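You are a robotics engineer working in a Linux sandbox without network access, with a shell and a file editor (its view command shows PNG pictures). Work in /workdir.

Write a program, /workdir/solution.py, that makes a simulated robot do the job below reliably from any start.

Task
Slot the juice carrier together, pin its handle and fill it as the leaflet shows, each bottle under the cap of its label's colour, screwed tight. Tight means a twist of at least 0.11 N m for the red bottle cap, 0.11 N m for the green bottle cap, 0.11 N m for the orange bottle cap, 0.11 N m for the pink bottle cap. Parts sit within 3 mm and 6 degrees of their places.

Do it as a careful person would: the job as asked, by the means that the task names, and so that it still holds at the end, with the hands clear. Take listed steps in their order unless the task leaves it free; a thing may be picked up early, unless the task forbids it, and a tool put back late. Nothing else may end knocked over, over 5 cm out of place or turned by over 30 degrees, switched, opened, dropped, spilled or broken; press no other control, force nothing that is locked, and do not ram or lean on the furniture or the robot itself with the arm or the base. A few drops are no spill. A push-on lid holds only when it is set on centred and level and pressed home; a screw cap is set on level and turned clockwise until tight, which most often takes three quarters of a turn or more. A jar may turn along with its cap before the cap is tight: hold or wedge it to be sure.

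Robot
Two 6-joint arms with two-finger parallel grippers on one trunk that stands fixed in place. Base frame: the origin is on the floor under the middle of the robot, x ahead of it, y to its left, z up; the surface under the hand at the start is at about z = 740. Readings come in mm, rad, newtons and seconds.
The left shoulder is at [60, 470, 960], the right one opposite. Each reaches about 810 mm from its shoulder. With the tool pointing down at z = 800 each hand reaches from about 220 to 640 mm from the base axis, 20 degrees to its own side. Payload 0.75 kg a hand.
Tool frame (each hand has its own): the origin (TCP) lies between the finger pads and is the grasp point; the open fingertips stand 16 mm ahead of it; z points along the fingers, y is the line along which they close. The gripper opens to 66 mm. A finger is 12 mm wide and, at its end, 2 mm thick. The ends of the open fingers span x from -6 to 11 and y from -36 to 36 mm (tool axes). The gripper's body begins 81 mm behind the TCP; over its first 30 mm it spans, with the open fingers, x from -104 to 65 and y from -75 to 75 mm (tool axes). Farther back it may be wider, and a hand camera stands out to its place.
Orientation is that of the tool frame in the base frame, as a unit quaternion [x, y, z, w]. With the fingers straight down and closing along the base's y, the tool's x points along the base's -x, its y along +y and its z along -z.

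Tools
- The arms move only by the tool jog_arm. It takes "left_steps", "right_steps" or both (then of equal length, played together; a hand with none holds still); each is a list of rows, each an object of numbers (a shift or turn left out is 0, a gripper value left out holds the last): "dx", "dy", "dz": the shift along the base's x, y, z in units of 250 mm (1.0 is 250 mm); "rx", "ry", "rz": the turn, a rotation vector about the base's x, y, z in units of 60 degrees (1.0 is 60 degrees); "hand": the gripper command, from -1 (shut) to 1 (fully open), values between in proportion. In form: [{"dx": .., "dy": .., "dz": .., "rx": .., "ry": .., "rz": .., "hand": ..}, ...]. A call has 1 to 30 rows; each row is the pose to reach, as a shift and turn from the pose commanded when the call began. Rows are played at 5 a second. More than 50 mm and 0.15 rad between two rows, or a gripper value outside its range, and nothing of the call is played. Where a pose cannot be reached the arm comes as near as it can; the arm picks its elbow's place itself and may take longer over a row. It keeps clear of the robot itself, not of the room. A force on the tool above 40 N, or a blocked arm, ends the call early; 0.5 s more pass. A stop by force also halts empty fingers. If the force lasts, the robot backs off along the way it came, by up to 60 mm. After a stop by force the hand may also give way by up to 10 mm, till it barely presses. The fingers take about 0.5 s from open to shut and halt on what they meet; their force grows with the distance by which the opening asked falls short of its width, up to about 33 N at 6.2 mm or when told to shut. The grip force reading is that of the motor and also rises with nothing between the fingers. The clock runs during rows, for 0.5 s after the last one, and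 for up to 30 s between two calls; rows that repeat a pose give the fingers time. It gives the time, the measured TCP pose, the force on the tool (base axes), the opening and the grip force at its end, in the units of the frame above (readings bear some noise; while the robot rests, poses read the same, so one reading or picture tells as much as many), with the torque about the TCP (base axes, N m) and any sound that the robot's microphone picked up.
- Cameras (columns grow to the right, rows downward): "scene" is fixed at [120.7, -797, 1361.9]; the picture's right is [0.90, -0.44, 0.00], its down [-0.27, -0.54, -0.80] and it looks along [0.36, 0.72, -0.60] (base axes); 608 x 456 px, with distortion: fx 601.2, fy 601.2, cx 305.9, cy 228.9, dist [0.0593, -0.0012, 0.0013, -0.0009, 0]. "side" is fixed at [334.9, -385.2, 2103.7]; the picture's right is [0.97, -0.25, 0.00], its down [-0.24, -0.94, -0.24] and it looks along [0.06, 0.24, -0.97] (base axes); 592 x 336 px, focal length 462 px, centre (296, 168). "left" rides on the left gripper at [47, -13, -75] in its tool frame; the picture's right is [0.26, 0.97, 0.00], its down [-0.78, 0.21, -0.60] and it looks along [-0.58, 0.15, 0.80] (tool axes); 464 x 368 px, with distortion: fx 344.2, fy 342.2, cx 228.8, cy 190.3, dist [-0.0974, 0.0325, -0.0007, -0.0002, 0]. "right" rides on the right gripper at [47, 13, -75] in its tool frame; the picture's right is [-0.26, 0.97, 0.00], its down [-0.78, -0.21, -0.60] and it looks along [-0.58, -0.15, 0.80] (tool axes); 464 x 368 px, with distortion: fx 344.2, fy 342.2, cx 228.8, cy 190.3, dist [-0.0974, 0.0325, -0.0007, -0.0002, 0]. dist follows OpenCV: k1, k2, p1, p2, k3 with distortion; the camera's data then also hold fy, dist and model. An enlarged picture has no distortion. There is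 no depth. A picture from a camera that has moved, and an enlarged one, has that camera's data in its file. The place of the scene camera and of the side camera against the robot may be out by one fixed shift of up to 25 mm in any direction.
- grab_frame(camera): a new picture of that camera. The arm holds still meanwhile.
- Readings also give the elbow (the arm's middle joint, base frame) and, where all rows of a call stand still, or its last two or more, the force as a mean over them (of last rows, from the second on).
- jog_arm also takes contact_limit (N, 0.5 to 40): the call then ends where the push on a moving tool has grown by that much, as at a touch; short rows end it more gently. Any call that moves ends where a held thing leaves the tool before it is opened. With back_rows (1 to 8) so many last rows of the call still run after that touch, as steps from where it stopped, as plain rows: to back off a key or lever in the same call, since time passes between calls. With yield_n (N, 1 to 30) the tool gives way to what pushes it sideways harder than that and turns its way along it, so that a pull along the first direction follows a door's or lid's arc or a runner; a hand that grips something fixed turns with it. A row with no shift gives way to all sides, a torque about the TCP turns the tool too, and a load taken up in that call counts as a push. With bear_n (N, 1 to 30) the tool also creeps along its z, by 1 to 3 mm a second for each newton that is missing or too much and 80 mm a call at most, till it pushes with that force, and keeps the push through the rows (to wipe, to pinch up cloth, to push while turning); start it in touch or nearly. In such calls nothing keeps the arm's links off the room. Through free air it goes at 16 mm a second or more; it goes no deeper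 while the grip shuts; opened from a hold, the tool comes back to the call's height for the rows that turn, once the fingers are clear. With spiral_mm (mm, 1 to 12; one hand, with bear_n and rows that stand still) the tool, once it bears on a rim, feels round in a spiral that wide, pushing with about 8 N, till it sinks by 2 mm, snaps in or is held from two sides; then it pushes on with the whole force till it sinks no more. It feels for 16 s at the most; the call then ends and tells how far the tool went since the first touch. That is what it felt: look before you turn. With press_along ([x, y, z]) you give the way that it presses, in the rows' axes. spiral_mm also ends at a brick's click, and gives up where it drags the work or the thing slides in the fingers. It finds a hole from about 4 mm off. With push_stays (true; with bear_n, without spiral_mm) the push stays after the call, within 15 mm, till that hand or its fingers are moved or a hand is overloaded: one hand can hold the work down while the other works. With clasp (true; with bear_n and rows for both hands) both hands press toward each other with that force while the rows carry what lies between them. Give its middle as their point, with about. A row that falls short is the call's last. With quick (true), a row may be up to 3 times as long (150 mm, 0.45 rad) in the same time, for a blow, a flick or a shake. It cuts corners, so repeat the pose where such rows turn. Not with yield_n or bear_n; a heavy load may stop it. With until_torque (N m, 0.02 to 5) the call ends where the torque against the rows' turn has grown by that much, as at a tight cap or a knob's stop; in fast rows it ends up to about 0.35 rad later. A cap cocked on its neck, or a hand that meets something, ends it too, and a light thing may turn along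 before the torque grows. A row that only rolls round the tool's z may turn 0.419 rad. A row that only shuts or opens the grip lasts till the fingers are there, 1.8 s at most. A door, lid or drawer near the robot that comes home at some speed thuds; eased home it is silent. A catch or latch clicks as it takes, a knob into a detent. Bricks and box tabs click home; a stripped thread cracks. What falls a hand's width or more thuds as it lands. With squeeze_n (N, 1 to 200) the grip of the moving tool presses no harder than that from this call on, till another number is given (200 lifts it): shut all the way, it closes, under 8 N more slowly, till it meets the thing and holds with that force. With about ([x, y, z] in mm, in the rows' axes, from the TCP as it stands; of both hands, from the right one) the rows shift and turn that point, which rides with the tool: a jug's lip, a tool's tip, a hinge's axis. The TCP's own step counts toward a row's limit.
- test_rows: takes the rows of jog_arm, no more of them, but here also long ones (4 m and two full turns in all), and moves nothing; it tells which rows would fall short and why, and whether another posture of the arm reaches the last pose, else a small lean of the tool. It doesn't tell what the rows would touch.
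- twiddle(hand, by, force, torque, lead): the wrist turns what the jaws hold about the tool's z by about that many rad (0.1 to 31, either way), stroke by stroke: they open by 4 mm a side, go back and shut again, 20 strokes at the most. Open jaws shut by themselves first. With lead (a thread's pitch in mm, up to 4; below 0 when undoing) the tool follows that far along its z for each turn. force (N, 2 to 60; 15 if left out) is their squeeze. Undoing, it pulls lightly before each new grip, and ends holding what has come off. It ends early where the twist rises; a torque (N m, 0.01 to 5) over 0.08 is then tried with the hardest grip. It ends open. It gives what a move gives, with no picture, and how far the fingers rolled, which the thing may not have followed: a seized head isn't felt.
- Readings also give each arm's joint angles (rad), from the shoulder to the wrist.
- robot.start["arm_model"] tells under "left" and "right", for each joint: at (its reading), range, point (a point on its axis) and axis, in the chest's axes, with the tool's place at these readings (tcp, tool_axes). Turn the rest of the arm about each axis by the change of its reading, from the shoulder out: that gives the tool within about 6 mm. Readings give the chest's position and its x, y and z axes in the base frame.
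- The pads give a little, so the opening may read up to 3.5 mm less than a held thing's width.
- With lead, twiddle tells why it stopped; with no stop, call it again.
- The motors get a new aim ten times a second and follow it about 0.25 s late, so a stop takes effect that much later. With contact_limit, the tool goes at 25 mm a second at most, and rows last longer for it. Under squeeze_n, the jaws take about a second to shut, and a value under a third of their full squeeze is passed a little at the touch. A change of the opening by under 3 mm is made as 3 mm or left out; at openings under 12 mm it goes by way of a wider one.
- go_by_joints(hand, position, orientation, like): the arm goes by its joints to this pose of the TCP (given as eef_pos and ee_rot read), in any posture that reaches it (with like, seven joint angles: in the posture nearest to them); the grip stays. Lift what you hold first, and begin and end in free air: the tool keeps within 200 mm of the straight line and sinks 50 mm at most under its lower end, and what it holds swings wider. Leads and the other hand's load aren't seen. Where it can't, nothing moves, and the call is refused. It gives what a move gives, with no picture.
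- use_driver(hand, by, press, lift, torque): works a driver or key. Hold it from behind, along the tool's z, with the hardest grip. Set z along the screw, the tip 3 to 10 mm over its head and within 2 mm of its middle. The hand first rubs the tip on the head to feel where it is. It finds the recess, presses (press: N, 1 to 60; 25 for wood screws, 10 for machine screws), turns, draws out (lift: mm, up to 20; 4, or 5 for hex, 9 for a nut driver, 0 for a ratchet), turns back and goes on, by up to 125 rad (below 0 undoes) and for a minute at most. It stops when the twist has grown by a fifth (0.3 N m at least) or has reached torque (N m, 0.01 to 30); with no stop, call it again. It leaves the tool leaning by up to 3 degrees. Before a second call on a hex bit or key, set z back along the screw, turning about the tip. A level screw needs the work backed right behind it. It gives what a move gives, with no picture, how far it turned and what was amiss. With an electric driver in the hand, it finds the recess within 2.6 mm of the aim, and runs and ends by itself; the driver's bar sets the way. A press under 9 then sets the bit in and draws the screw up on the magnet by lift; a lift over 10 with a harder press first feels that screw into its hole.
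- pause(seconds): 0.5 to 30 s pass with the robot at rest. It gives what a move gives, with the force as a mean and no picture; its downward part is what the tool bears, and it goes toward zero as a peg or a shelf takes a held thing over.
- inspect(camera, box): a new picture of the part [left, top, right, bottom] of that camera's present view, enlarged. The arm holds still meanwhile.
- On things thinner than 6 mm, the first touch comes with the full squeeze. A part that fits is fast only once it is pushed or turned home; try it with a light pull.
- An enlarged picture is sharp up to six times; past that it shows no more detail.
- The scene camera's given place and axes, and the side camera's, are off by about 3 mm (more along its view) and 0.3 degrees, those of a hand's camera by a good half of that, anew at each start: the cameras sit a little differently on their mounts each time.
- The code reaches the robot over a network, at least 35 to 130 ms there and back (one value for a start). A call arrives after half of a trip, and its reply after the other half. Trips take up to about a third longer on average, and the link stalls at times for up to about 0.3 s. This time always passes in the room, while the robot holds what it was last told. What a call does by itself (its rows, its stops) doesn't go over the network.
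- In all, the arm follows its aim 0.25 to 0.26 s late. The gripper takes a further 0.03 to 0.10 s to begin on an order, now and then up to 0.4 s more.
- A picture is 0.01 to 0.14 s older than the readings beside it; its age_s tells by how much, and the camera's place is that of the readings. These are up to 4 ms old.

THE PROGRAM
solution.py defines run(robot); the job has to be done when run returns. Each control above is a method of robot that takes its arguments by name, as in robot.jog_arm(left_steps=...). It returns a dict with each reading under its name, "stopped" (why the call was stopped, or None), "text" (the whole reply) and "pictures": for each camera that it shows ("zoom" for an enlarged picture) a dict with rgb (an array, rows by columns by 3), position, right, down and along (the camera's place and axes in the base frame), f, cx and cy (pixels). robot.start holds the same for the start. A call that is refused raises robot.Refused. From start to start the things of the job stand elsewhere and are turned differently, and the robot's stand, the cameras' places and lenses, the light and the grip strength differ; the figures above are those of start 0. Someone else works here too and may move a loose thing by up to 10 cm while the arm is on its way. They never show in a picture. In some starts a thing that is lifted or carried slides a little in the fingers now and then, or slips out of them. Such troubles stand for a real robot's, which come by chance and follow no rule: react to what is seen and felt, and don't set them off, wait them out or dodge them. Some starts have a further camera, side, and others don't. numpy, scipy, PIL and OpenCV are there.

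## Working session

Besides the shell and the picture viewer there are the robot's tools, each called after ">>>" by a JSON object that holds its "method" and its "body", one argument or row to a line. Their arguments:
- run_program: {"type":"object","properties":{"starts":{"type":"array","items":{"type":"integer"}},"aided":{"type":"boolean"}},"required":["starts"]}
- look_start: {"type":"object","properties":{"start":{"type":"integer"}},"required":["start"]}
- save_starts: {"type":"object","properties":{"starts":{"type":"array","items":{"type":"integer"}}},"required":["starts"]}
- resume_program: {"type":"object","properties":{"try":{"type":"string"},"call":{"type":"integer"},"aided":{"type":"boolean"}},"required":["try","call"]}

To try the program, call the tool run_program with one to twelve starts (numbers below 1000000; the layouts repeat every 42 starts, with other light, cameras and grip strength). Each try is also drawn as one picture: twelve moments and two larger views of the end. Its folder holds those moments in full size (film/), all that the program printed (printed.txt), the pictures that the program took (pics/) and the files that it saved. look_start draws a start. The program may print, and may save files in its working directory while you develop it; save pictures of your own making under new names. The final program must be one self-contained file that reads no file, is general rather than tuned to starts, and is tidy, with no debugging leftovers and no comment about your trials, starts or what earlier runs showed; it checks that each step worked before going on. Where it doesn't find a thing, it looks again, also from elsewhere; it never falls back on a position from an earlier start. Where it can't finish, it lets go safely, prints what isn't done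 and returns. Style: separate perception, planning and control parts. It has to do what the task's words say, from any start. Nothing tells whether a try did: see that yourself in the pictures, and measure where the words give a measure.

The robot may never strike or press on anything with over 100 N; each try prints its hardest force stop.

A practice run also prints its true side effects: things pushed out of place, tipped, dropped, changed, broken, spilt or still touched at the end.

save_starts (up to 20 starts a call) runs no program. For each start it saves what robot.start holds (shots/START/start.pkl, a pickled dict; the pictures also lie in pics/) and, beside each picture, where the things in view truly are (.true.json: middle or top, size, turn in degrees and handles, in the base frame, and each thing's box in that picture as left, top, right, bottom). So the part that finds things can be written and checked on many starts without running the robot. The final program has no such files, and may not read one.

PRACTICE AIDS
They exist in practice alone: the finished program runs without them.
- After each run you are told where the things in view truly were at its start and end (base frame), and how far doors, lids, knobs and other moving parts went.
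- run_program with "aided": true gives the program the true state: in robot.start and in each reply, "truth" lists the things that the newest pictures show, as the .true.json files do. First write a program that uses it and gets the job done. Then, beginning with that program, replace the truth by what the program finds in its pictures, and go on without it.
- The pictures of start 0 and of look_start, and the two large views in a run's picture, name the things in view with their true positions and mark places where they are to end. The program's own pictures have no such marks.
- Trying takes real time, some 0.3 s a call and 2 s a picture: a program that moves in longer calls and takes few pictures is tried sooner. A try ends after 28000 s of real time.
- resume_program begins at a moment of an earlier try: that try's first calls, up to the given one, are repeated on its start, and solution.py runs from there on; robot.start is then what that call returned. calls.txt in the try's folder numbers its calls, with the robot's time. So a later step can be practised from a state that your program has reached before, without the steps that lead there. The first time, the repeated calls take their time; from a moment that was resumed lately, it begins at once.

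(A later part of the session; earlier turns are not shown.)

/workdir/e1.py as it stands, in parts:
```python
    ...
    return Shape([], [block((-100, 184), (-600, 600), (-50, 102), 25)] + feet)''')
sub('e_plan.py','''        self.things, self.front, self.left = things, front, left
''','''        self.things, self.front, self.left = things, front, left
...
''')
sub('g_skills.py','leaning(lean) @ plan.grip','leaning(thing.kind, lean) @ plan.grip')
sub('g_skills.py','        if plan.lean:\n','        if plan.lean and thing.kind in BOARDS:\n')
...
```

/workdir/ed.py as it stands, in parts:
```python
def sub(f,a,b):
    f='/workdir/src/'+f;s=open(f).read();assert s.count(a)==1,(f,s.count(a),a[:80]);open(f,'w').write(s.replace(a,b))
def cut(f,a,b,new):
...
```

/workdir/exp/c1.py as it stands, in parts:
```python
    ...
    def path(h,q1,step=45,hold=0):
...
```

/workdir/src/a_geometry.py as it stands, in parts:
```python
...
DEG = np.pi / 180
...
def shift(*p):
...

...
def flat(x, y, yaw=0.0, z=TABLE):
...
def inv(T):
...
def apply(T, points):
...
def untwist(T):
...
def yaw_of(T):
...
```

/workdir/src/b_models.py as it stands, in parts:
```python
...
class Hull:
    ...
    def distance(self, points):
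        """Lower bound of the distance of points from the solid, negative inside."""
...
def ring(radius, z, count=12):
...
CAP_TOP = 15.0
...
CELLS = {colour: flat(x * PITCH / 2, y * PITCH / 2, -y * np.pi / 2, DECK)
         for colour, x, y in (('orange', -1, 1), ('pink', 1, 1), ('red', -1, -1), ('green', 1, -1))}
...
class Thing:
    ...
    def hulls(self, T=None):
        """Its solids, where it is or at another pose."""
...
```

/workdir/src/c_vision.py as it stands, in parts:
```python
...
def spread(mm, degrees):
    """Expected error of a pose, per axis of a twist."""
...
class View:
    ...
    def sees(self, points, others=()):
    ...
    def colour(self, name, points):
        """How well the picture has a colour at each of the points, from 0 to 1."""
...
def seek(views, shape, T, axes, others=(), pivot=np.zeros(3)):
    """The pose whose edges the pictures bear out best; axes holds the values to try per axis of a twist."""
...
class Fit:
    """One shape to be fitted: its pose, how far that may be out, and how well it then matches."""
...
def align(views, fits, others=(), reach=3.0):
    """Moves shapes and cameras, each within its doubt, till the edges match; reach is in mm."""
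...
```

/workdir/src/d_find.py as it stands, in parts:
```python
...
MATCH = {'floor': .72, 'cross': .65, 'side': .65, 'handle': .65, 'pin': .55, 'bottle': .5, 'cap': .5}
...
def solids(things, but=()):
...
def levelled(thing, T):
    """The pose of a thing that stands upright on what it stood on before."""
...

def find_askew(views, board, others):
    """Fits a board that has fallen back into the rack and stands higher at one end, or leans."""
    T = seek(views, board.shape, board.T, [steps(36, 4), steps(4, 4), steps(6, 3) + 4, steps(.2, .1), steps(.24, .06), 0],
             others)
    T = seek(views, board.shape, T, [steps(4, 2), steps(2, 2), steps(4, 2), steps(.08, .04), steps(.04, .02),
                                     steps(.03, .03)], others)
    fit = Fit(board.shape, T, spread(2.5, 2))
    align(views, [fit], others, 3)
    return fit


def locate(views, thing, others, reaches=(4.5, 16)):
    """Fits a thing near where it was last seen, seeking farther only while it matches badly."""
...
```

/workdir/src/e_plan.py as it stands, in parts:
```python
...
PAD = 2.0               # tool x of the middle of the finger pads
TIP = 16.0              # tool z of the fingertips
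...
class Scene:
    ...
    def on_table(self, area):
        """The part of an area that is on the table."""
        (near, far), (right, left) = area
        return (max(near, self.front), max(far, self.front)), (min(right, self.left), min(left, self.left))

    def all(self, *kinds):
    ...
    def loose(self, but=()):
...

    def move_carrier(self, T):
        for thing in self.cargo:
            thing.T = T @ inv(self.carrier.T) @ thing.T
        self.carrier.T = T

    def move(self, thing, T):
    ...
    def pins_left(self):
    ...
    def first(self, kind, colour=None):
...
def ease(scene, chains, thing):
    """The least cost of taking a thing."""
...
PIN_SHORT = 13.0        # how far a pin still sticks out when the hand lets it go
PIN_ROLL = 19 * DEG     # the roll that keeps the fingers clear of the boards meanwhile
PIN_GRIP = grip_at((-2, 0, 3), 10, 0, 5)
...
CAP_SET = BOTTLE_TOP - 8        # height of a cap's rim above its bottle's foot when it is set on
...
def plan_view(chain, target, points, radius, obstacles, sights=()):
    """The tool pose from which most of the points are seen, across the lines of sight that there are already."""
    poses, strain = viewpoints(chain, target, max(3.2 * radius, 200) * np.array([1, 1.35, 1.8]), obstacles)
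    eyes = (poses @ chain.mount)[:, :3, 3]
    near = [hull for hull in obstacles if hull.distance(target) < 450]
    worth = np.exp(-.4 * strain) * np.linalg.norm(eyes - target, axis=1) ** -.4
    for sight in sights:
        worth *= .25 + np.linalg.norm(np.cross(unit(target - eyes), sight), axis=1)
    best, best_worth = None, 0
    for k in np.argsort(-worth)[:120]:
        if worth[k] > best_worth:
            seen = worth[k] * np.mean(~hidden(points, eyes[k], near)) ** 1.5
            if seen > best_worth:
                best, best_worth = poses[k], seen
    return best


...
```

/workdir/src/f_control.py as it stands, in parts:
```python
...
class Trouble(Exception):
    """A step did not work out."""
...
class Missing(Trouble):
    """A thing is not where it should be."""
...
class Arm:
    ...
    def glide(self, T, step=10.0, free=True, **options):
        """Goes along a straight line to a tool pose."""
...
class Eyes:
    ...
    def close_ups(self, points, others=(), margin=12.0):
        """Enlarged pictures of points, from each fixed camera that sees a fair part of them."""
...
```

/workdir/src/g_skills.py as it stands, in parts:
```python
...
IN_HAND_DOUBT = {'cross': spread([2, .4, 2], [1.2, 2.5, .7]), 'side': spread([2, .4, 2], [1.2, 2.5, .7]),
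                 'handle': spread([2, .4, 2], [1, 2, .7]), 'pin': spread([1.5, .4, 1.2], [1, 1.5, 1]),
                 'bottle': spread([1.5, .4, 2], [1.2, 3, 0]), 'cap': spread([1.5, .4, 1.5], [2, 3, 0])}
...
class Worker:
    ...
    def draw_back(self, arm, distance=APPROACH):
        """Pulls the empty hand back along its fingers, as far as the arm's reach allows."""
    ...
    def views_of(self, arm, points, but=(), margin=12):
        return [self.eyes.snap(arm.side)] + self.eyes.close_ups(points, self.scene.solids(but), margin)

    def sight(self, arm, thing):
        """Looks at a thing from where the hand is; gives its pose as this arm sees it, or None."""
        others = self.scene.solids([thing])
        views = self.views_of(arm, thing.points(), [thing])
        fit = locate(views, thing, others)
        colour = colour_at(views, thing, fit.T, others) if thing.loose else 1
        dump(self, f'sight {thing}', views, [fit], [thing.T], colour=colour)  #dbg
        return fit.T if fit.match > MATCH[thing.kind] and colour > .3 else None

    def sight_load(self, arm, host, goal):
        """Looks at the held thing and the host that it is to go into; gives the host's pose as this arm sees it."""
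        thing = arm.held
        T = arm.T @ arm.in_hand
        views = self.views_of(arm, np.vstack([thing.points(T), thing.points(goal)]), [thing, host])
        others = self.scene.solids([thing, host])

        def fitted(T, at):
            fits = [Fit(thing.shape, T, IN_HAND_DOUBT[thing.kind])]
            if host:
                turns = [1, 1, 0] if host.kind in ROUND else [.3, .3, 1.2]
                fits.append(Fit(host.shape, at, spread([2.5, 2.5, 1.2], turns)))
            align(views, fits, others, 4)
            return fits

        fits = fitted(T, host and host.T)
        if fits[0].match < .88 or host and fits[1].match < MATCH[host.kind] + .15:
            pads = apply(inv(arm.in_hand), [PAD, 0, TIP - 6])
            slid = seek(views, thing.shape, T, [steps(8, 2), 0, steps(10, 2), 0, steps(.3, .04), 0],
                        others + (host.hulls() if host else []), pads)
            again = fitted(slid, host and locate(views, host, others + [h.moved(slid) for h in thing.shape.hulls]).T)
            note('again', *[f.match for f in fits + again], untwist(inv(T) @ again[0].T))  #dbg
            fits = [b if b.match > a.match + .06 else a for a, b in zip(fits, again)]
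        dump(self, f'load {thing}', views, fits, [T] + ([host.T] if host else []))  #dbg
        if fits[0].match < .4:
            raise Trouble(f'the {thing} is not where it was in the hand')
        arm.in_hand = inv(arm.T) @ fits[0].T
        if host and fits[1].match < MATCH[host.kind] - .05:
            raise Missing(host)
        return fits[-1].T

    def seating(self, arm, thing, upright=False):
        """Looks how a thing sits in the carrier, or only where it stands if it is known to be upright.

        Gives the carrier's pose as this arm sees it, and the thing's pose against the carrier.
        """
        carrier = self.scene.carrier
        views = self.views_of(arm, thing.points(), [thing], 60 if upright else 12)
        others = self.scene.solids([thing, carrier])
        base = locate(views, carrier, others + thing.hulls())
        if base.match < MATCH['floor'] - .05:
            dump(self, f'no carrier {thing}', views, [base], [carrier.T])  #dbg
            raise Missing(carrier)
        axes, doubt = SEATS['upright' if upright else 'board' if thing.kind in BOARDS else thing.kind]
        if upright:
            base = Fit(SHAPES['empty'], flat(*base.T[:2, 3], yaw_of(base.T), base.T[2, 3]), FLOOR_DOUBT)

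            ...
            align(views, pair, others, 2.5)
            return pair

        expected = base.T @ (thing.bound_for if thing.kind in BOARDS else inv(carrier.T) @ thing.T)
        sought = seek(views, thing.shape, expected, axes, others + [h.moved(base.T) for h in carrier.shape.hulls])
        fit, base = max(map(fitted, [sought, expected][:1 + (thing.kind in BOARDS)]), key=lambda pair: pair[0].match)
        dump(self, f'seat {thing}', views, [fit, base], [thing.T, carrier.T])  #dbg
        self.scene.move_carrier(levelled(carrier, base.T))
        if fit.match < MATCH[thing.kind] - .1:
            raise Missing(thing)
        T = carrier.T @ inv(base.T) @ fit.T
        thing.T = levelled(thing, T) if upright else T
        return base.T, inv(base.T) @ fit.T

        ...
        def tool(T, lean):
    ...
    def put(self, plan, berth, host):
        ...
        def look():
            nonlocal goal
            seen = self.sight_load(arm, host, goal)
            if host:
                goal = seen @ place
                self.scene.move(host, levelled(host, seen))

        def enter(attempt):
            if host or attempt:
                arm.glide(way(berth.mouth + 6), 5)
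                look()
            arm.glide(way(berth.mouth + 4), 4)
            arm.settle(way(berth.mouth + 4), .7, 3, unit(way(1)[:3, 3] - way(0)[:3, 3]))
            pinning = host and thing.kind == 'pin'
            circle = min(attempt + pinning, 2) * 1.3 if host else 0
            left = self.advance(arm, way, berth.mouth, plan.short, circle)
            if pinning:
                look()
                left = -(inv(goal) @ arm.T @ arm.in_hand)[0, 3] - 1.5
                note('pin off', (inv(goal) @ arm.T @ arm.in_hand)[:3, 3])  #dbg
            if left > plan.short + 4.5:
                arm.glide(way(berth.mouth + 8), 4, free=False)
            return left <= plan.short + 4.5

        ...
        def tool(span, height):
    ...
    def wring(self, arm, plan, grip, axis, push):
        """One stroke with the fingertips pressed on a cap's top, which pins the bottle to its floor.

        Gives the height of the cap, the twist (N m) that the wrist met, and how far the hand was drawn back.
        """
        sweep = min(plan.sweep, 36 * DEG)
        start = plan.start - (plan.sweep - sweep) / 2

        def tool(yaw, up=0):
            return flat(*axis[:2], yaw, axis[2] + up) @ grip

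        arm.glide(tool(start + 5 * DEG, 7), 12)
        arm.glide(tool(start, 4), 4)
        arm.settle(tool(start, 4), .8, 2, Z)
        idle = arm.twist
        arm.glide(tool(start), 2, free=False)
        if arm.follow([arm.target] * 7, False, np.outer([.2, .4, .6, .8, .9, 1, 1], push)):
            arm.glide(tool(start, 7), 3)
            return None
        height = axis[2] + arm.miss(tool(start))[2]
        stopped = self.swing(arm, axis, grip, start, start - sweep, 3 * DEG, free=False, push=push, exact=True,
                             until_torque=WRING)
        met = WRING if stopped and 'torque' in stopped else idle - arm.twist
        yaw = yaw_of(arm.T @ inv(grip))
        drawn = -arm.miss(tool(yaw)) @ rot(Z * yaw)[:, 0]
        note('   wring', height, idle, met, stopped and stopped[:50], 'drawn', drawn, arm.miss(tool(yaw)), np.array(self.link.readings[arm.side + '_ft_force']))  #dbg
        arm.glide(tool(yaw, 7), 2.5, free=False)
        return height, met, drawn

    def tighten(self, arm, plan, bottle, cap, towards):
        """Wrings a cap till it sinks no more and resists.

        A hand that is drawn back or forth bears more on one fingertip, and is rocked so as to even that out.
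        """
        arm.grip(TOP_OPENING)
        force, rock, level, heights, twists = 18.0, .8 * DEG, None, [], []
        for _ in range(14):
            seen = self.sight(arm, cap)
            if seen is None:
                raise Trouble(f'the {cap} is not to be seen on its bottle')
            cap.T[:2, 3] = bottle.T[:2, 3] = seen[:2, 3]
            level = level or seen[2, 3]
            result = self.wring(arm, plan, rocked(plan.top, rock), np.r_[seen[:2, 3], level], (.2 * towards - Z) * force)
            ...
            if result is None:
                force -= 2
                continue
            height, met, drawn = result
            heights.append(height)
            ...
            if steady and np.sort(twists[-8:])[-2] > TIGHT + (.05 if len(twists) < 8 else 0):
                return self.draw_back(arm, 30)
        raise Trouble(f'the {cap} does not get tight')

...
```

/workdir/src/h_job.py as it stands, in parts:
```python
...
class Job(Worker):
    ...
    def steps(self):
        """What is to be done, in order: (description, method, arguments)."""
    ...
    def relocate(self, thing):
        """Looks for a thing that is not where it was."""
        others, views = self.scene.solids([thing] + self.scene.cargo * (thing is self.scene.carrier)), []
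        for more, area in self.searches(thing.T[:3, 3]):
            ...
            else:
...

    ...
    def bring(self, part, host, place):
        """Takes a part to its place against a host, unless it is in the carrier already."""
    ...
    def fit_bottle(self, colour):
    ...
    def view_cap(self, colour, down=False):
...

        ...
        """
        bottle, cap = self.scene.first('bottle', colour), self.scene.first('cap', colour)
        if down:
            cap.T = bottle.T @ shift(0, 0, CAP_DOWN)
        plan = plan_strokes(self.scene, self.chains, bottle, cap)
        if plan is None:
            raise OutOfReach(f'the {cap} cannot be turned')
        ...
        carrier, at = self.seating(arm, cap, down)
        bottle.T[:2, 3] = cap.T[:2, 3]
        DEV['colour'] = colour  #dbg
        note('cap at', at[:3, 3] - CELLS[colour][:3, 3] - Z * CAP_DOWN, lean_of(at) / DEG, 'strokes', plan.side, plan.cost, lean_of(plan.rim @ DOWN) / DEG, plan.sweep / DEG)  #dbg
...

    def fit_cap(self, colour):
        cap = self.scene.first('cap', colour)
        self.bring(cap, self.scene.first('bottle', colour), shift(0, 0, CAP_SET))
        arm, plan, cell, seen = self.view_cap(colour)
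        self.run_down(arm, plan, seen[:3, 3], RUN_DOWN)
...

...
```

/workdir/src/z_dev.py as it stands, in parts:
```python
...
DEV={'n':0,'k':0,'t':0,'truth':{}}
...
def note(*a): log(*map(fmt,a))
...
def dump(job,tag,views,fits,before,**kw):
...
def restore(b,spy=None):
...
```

```bash
cd /workdir && cat > /tmp/e.py <<'EOF'
import sys; sys.path[:0]=['/workdir']
from ed import *
# A: a pin that is through the near cheek is squeezed home
sub('g_skills.py', """                left = -(inv(goal) @ arm.T @ arm.in_hand)[0, 3] - 1.5
""", """                left = -(inv(goal) @ arm.T @ arm.in_hand)[0, 3] - PIN_CAUGHT
""")
sub('e_plan.py', """PIN_ROLL = 19 * DEG """, """PIN_CAUGHT = 5.0        # how much more of it may do so if the handle holds it up
PIN_ROLL = 19 * DEG """)
# B: caps are set on by the carrier and the bottle together
cut('g_skills.py', '''    def sight_load(self, arm, host, goal):''', '''    def seating(self, arm''', '''    def sight_load(self, arm, host, goal):
        """Looks at the held thing and the host that it is to go into; gives the host's pose as this arm sees it."""
        thing, carrier = arm.held, host and self.scene.carrier
        T = arm.T @ arm.in_hand
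        views = self.views_of(arm, np.vstack([thing.points(T), thing.points(goal)]), [thing, host])
        others = self.scene.screens([thing, carrier])

        def fitted(T, at):
            fits = [Fit(thing.shape, T, IN_HAND_DOUBT[thing.kind])]
            if carrier:
                fits.append(Fit(carrier.shape, at, spread([2.5, 2.5, 1.2], [.3, .3, 1.2])))
            align(views, fits, others, 4)
            return fits

        fits = fitted(T, carrier and carrier.T)
        if fits[0].match < .88 or carrier and fits[1].match < MATCH['floor'] + .15:
            pads = apply(inv(arm.in_hand), [PAD, 0, TIP - 6])
            slid = seek(views, thing.shape, T, [steps(8, 2), 0, steps(10, 2), 0, steps(.3, .04), 0],
                        self.scene.screens([thing]), pads)
            again = fitted(slid, carrier and locate(views, carrier, others + thing.hulls(slid)).T)
            note('again', *[f.match for f in fits + again], untwist(inv(T) @ again[0].T))  #dbg
            fits = [b if b.match > a.match + .06 else a for a, b in zip(fits, again)]
        dump(self, f'load {thing}', views, fits, [T] + ([carrier.T] if host else []))  #dbg
        if fits[0].match < .4:
            raise Trouble(f'the {thing} is not where it was in the hand')
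        arm.in_hand = inv(arm.T) @ fits[0].T
        if not host:
            return None
        if fits[1].match < MATCH['floor'] - .05:
            raise Missing(carrier)
        seen = fits[1].T @ inv(carrier.T) @ host.T
        self.scene.move_carrier(levelled(carrier, fits[1].T))
        if host is not carrier:
            fits[1] = Fit(host.shape, seen, spread([1.5, 1.5, 1], [.6, .6, 0]))
            align(views, fits, self.scene.screens([thing, host]), 3)
            dump(self, f'host {host}', views, fits[1:], [seen])  #dbg
            seen = fits[1].T if fits[1].count > 25 and fits[1].match > MATCH[host.kind] else seen
            host.T = levelled(host, seen)
        return seen

''')
sub('g_skills.py', """            seen = self.sight_load(arm, host, goal)
            if host:
                goal = seen @ place
                self.scene.move(host, levelled(host, seen))
""", """            seen = self.sight_load(arm, host, goal)
            goal = seen @ place if host else goal
""")
sub('g_skills.py', """        if fit.match < MATCH[thing.kind] - .1:
            raise Missing(thing)
""", """        if fit.match < MATCH[thing.kind] - .1 or thing.kind == 'cap' and not shows_top(views, thing, fit.T, others):
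            raise Missing(thing)
""")
sub('d_find.py', '''def find_askew(''', '''def shows_top(views, cap, T, others):
    """Whether the top of a cap at a pose has the cap's colour."""
    points = apply(T, ring(8, CAP_TOP))
    shares = [view.colour(cap.colour, points[seen]).mean() for view in views if (seen := view.sees(points, others)).any()]
    note('top colour', *shares)  #dbg
    return max(shares, default=1) > .25


def find_askew(''')
sub('h_job.py', """        cap = self.scene.first('cap', colour)
        self.bring(cap, self.scene.first('bottle', colour), shift(0, 0, CAP_SET))
""", """        bottle, cap = self.scene.first('bottle', colour), self.scene.first('cap', colour)
        if cap.loose:
            self.fit_bottle(colour)
        self.bring(cap, bottle, shift(0, 0, CAP_SET))
""")
sub('h_job.py', """        bottle.T[:2, 3] = cap.T[:2, 3]
        DEV""", """        if np.abs(at - CELLS[colour])[:2, 3].max() > 9:
            raise Missing(cap)
        bottle.T[:2, 3] = cap.T[:2, 3]
        DEV""")
# C: the robot's own room hides nothing
sub('e_plan.py', '''    def move_carrier(self, T):''', '''    def screens(self, but=()):
        """The solids that hide what is behind them."""
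        return solids(self.things, list(but) + self.all('stand'))

    def move_carrier(self, T):''')
sub('e_plan.py', """        (near, far), (right, left) = area
        return (max(near, self.front), max(far, self.front)), (min(right, self.left), min(left, self.left))
""", """        return np.clip(area[0], self.front - 20, None), np.clip(area[1], self.right - 100, self.left)
""")
sub('e_plan.py', "near = [hull for hull in obstacles if hull.distance(target) < 450]", "near = [hull for hull in obstacles if 0 < hull.distance(target) < 450]")
sub('g_skills.py', "self.eyes.close_ups(points, self.scene.solids(but), margin)", "self.eyes.close_ups(points, self.scene.screens(but), margin)")
sub('g_skills.py', """        others = self.scene.solids([thing])
        views = self.views_of""", """        others = self.scene.screens([thing])
        views = self.views_of""")
sub('g_skills.py', "others = self.scene.solids([thing, carrier])", "others = self.scene.screens([thing, carrier])")
sub('h_job.py', "others, views = self.scene.solids([thing] + self.scene.cargo", "others, views = self.scene.screens([thing] + self.scene.cargo")
sub('h_job.py', "            others = self.scene.solids([thing])\n            clear", "            others = self.scene.screens([thing])\n            clear")
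# D
sub('g_skills.py', """            arm.glide(tool(start, 7), 3)
            return None""", """            return self.draw_back(arm, 30)""")
sub('g_skills.py', "                force -= 2\n", "                force -= .7\n")
EOF
python /tmp/e.py && cat > t29.py <<'EOF'
from t5 import *
import z_dev
job=z_dev.restore(open('runs/040_start53/ck11.bin','rb').read())[0]
sc=job.scene;print('front',sc.front,'left',sc.left,'right',sc.right)
pin=sc.pins_left()[0];print(pin.T[:3,3],yaw_of(pin.T)/DEG)
for x,y,yaw in((177.5,81,-6),(185,81,90),(200,81,180),(190,-100,45)):
    pin.T=flat(x,y,yaw*DEG,748)
    print((x,y,yaw),'ease',ease(sc,job.chains,pin))
for kind,x in (('cap',190),('cap',200),('bottle',200),('bottle',210)):
    t=sc.first(kind,'red');t.T=flat(x,-60);print(kind,x,ease(sc,job.chains,t))
for s in (46,48,50,52,60,61):
    sc=z_dev.restore(open('runs/040_start%d/ck02.bin'%s,'rb').read())[0].scene;print(s,sc.front,sc.left,sc.right,min(t.T[0,3] for t in sc.loose()))
EOF
python t29.py; grep -E "relocate (pin|.* cap|.* bottle)|^found" runs/03[157]*/log.txt runs/040*/log.txt | grep -v start53 | awk '/found/{print $(NF-2)+0>0?$(NF-2):$(NF-3)}' >/dev/null; grep -hE "^found" runs/03[57]*/log.txt runs/040*/log.txt | sed -E 's/ \[.*//' | awk '{k=$(NF-1);v=$NF; if(!(k in m)||v<m[k])m[k]=v}END{for(k in m)print k,m[k]}'; grep -E "relocate (pin|[a-z]* cap|[a-z]* bottle) " runs/03[157]*/log.txt runs/040*/log.txt | grep -v "start53\|start52" | sed -E 's/sd .* sure/sure/' | cut -c6-150
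```

```text
front 174.3061585165748 left 419.12918477039653 right -240.61875854548967
[220.1 133.1 748. ] -1.4481275386689627
(177.5, 81, -6) ease 6.605222813793599
(185, 81, 90) ease inf
(200, 81, 180) ease 0.906639966642436
(190, -100, 45) ease inf
cap 190 inf
cap 200 4.476560640014025
bottle 200 0.4605293417377173
bottle 210 0.20831469522512677
46 258.2915153348281 472.30551866677143 -232.64707063542002 301.2915153348281
48 207.42074138107213 373.7016157646417 -348.0208271460141 254.75930574233405
50 264.4711994944918 319.7145026959404 -368.08179776726166 321.90629656466155
52 211.42255165707485 473.1517752561767 -229.31081588305784 270.325595464587
60 259.73715149080715 472.1027853430687 -215.58135407408116 319.5317035041058
61 202.54662544285077 428.75002439372514 -331.4090549419594 254.48736276232518
cap 0.77
pin 0.54
bottle 0.62
031_start1/log.txt:#61 c687 relocate pin scene+side+scene sure 0.00
031_start1/log.txt:#62 c690 relocate pin left sure 0.00
031_start1/log.txt:#63 c694 relocate pin right sure 0.00
031_start1/log.txt:#64 c698 relocate pin left sure 0.00
031_start1/log.txt:#65 c702 relocate pin right sure 0.00
031_start1/log.txt:#66 c711 relocate pin left+left+left sure 0.00
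031_start1/log.txt:#67 c722 relocate pin right+right+right sure 0.27
031_start3/log.txt:#51 c556 relocate pin scene+side+scene m0.00/0 [-53.0 -17.1 0.0 | 0.0 0.0 -0.9] sure 0.81
031_start31/log.txt:#59 c689 relocate pink bottle scene+side+scene m0.00/0 [-1.1 0.8 0.0 | 0.0 0.0 0.0] sure 0.75
031_start31/log.txt:#61 c700 relocate pink bottle scene+side+scene m0.00/0 [0.2 0.1 0.0 | 0.0 0.0 0.0] sure 0.76
031_start31/log.txt:#63 c711 relocate pink bottle scene+side+scene m0.00/0 [-0.0 -0.1 0.0 | 0.0 0.0 0.0] sure 0.75
031_start31/log.txt:#65 c722 relocate pink bottle scene+side+scene m0.00/0 [0.0 0.1 0.0 | 0.0 0.0 0.0] sure 0.75
031_start31/log.txt:#67 c733 relocate pink bottle scene+side+scene m0.00/0 [0.0 -0.0 0.0 | 0.0 0.0 0.0] sure 0.75
035_start20/log.txt:#46 c535 relocate green bottle scene+side+scene m0.00/0 [105.6 5.1 0.0 | -0.0 -0.0 -157.4] sure 0.44
035_start20/log.txt:#80 c887 relocate green bottle scene+side+scene sure 0.42
035_start20/log.txt:#81 c889 relocate green bottle right sure 0.19
035_start20/log.txt:#82 c892 relocate green bottle left sure 0.12
035_start20/log.txt:#83 c895 relocate green bottle right sure 0.00
035_start20/log.txt:#84 c898 relocate green bottle left sure 0.00
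035_start20/log.txt:#85 c906 relocate green bottle left+left+left sure 0.00
035_start20/log.txt:#86 c917 relocate green bottle right+right+right sure 0.00
035_start20/log.txt:#89 c936 relocate green bottle scene+side+scene sure 0.22
035_start20/log.txt:#90 c938 relocate green bottle right sure 0.00
035_start20/log.txt:#91 c941 relocate green bottle left sure 0.00
035_start20/log.txt:#92 c944 relocate green bottle right sure 0.00
035_start20/log.txt:#93 c947 relocate green bottle left sure 0.00
035_start20/log.txt:#94 c955 relocate green bottle left+left+left sure 0.00
035_start20/log.txt:#95 c966 relocate green bottle right+right+right sure 0.00
035_start20/log.txt:#98 c985 relocate green bottle scene+side+scene sure 0.39
035_start20/log.txt:#99 c987 relocate green bottle right sure 0.19
035_start20/log.txt:#100 c990 relocate green bottle left sure 0.12
035_start20/log.txt:#101 c993 relocate green bottle right sure 0.00
035_start20/log.txt:#102 c996 relocate green bottle left sure 0.00
035_start20/log.txt:#103 c1004 relocate green bottle left+left+left sure 0.00
035_start20/log.txt:#104 c1015 relocate green bottle right+right+right sure 0.00
035_start20/log.txt:#107 c1034 relocate green bottle scene+side+scene sure 0.37
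035_start20/log.txt:#108 c1036 relocate green bottle right sure 0.17
035_start20/log.txt:#109 c1039 relocate green bottle left sure 0.11
035_start20/log.txt:#110 c1042 relocate green bottle right sure 0.00
035_start20/log.txt:#111 c1045 relocate green bottle left sure 0.00
035_start20/log.txt:#112 c1053 relocate green bottle left+left+left sure 0.00
035_start20/log.txt:#113 c1064 relocate green bottle right+right+right sure 0.00
035_start20/log.txt:#116 c1083 relocate green bottle scene+side+scene sure 0.40
035_start20/log.txt:#117 c1085 relocate green bottle right sure 0.21
035_start20/log.txt:#118 c1088 relocate green bottle left sure 0.13
035_start20/log.txt:#119 c1091 relocate green bottle right sure 0.00
035_start20/log.txt:#120 c1094 relocate green bottle left sure 0.00
035_start20/log.txt:#121 c1102 relocate green bottle left+left+left sure 0.00
035_start20/log.txt:#122 c1113 relocate green bottle right+right+right sure 0.00
035_start3/log.txt:#119 c1593 relocate green cap scene+side+scene m0.00/0 [6.1 81.6 0.0 | 0.0 0.0 0.0] sure 0.73
035_start9/log.txt:#52 c604 relocate pin scene+side+scene m0.00/0 [10.1 97.5 0.0 | 0.0 0.0 0.8] sure 0.84
037_start49/log.txt:#2 c65 relocate orange bottle scene+side+scene sure 0.41
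037_start49/log.txt:#3 c67 relocate orange bottle right sure 0.31
037_start49/log.txt:#4 c70 relocate orange bottle left sure 0.37
037_start49/log.txt:#5 c73 relocate orange bottle right m0.00/0 [-0.0 0.4 0.0 | 0.0 0.0 0.0] sure 0.49
037_start49/log.txt:#18 c223 relocate orange bottle scene+side+scene m0.00/0 [3.5 0.1 0.0 | 0.0 0.0 0.0] sure 0.42
037_start49/log.txt:#23 c262 relocate orange bottle scene+side+scene sure 0.40
037_start49/log.txt:#24 c264 relocate orange bottle right m0.00/0 [-2.9 0.6 0.0 | 0.0 0.0 0.0] sure 0.45
037_start49/log.txt:#29 c307 relocate orange bottle scene+side+scene m0.00/0 [0.4 -0.9 0.0 | 0.0 0.0 0.0] sure 0.48
037_start49/log.txt:#44 c469 relocate orange bottle scene+side+scene sure 0.26
037_start49/log.txt:#45 c471 relocate orange bottle right sure 0.25
037_start49/log.txt:#46 c474 relocate orange bottle left sure 0.25
037_start49/log.txt:#47 c478 relocate orange bottle right m0.00/0 [-1.0 -0.1 0.0 | 0.0 0.0 0.0] sure 0.46
037_start49/log.txt:#55 c572 relocate pin scene+side+scene m0.00/0 [-18.8 -56.5 0.0 | 0.0 0.0 -3.8] sure 0.82
040_start48/log.txt:#55 c603 relocate orange bottle scene+side+scene m0.00/0 [0.4 -0.1 0.0 | 0.0 0.0 0.0] sure 0.63
040_start48/log.txt:#83 c1028 relocate pink cap scene+side+scene m0.00/0 [31.0 62.0 0.0 | -0.0 -0.0 -112.2] sure 0.84
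040_start60/log.txt:#53 c590 relocate orange cap scene+side+scene m0.00/0 [28.7 -86.8 0.0 | 0.0 0.0 0.0] sure 0.79awk: cmd. line:1: /found/{print $(NF-2)+0>0?$(NF-2):$(NF-3)}
awk: cmd. line:1:                          ^ syntax error
```

```bash
cd /workdir && ls && wc -l src/*.py && cat build.py && ls runs | tail -20
```

```text
build.py
cal12.pkl
dbg.py
e1.py
ed.py
exp
lay.py
lay2.py
ld.py
mont.py
old
out.sh
pics
runs
shots
show.py
solution.py
src
start0
t1.py
t10.py
t11.py
t12.py
t13.py
t14.py
t15.py
t16.py
t17.py
t18.py
t19.py
t2.py
t20.py
t21.py
t22.py
t23.py
t24.py
t25.py
t26.py
t27.py
t28.py
t29.py
t3.py
t4.py
t5.py
t6.py
t7.py
t8.py
t9.py
v
x_nudge.py
   211 src/a_geometry.py
   312 src/b_models.py
   326 src/c_vision.py
   287 src/d_find.py
   745 src/e_plan.py
   251 src/f_control.py
   527 src/g_skills.py
   490 src/h_job.py
   102 src/z_dev.py
  3251 total
"""build.py final | dev [last] [checkpoint file]"""
import sys,glob,base64,re
mode=sys.argv[1];out=''
for f in sorted(glob.glob('/workdir/src/*.py')):
    if 'z_dev' in f and mode=='final': continue
    L=open(f).read().split('\n')
    if L[0].startswith('from ') and L[0].endswith('import *'): L=['','']+L[1:]
    if mode=='final': L=[l for l in L if not l.endswith('#dbg')]
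    out+='\n'.join(L).rstrip('\n')+'\n'
if mode!='final':
    out+='LAST=%s\nCHECKPOINT=%r\n'%(sys.argv[2] if len(sys.argv)>2 else 99,base64.b64encode(open(sys.argv[3],'rb').read()).decode() if len(sys.argv)>3 and sys.argv[3] else '')
if len(sys.argv)>4: out+=open(sys.argv[4]).read()
open('/workdir/solution.py','w').write(out);compile(out,'s','exec')
if len(sys.argv)>3 and sys.argv[3]:
    sys.path[:0]=['/workdir/src'];import z_dev;print('step, call:',z_dev.restore(open(sys.argv[3],'rb').read())[1:3])
035_start20
035_start3
035_start9
037_start46
037_start48
037_start49
037_start50
037_start52
037_start53
037_start60
037_start61
038_start46
039_start46
040_start46
040_start48
040_start50
040_start52
040_start53
040_start60
040_start61
```

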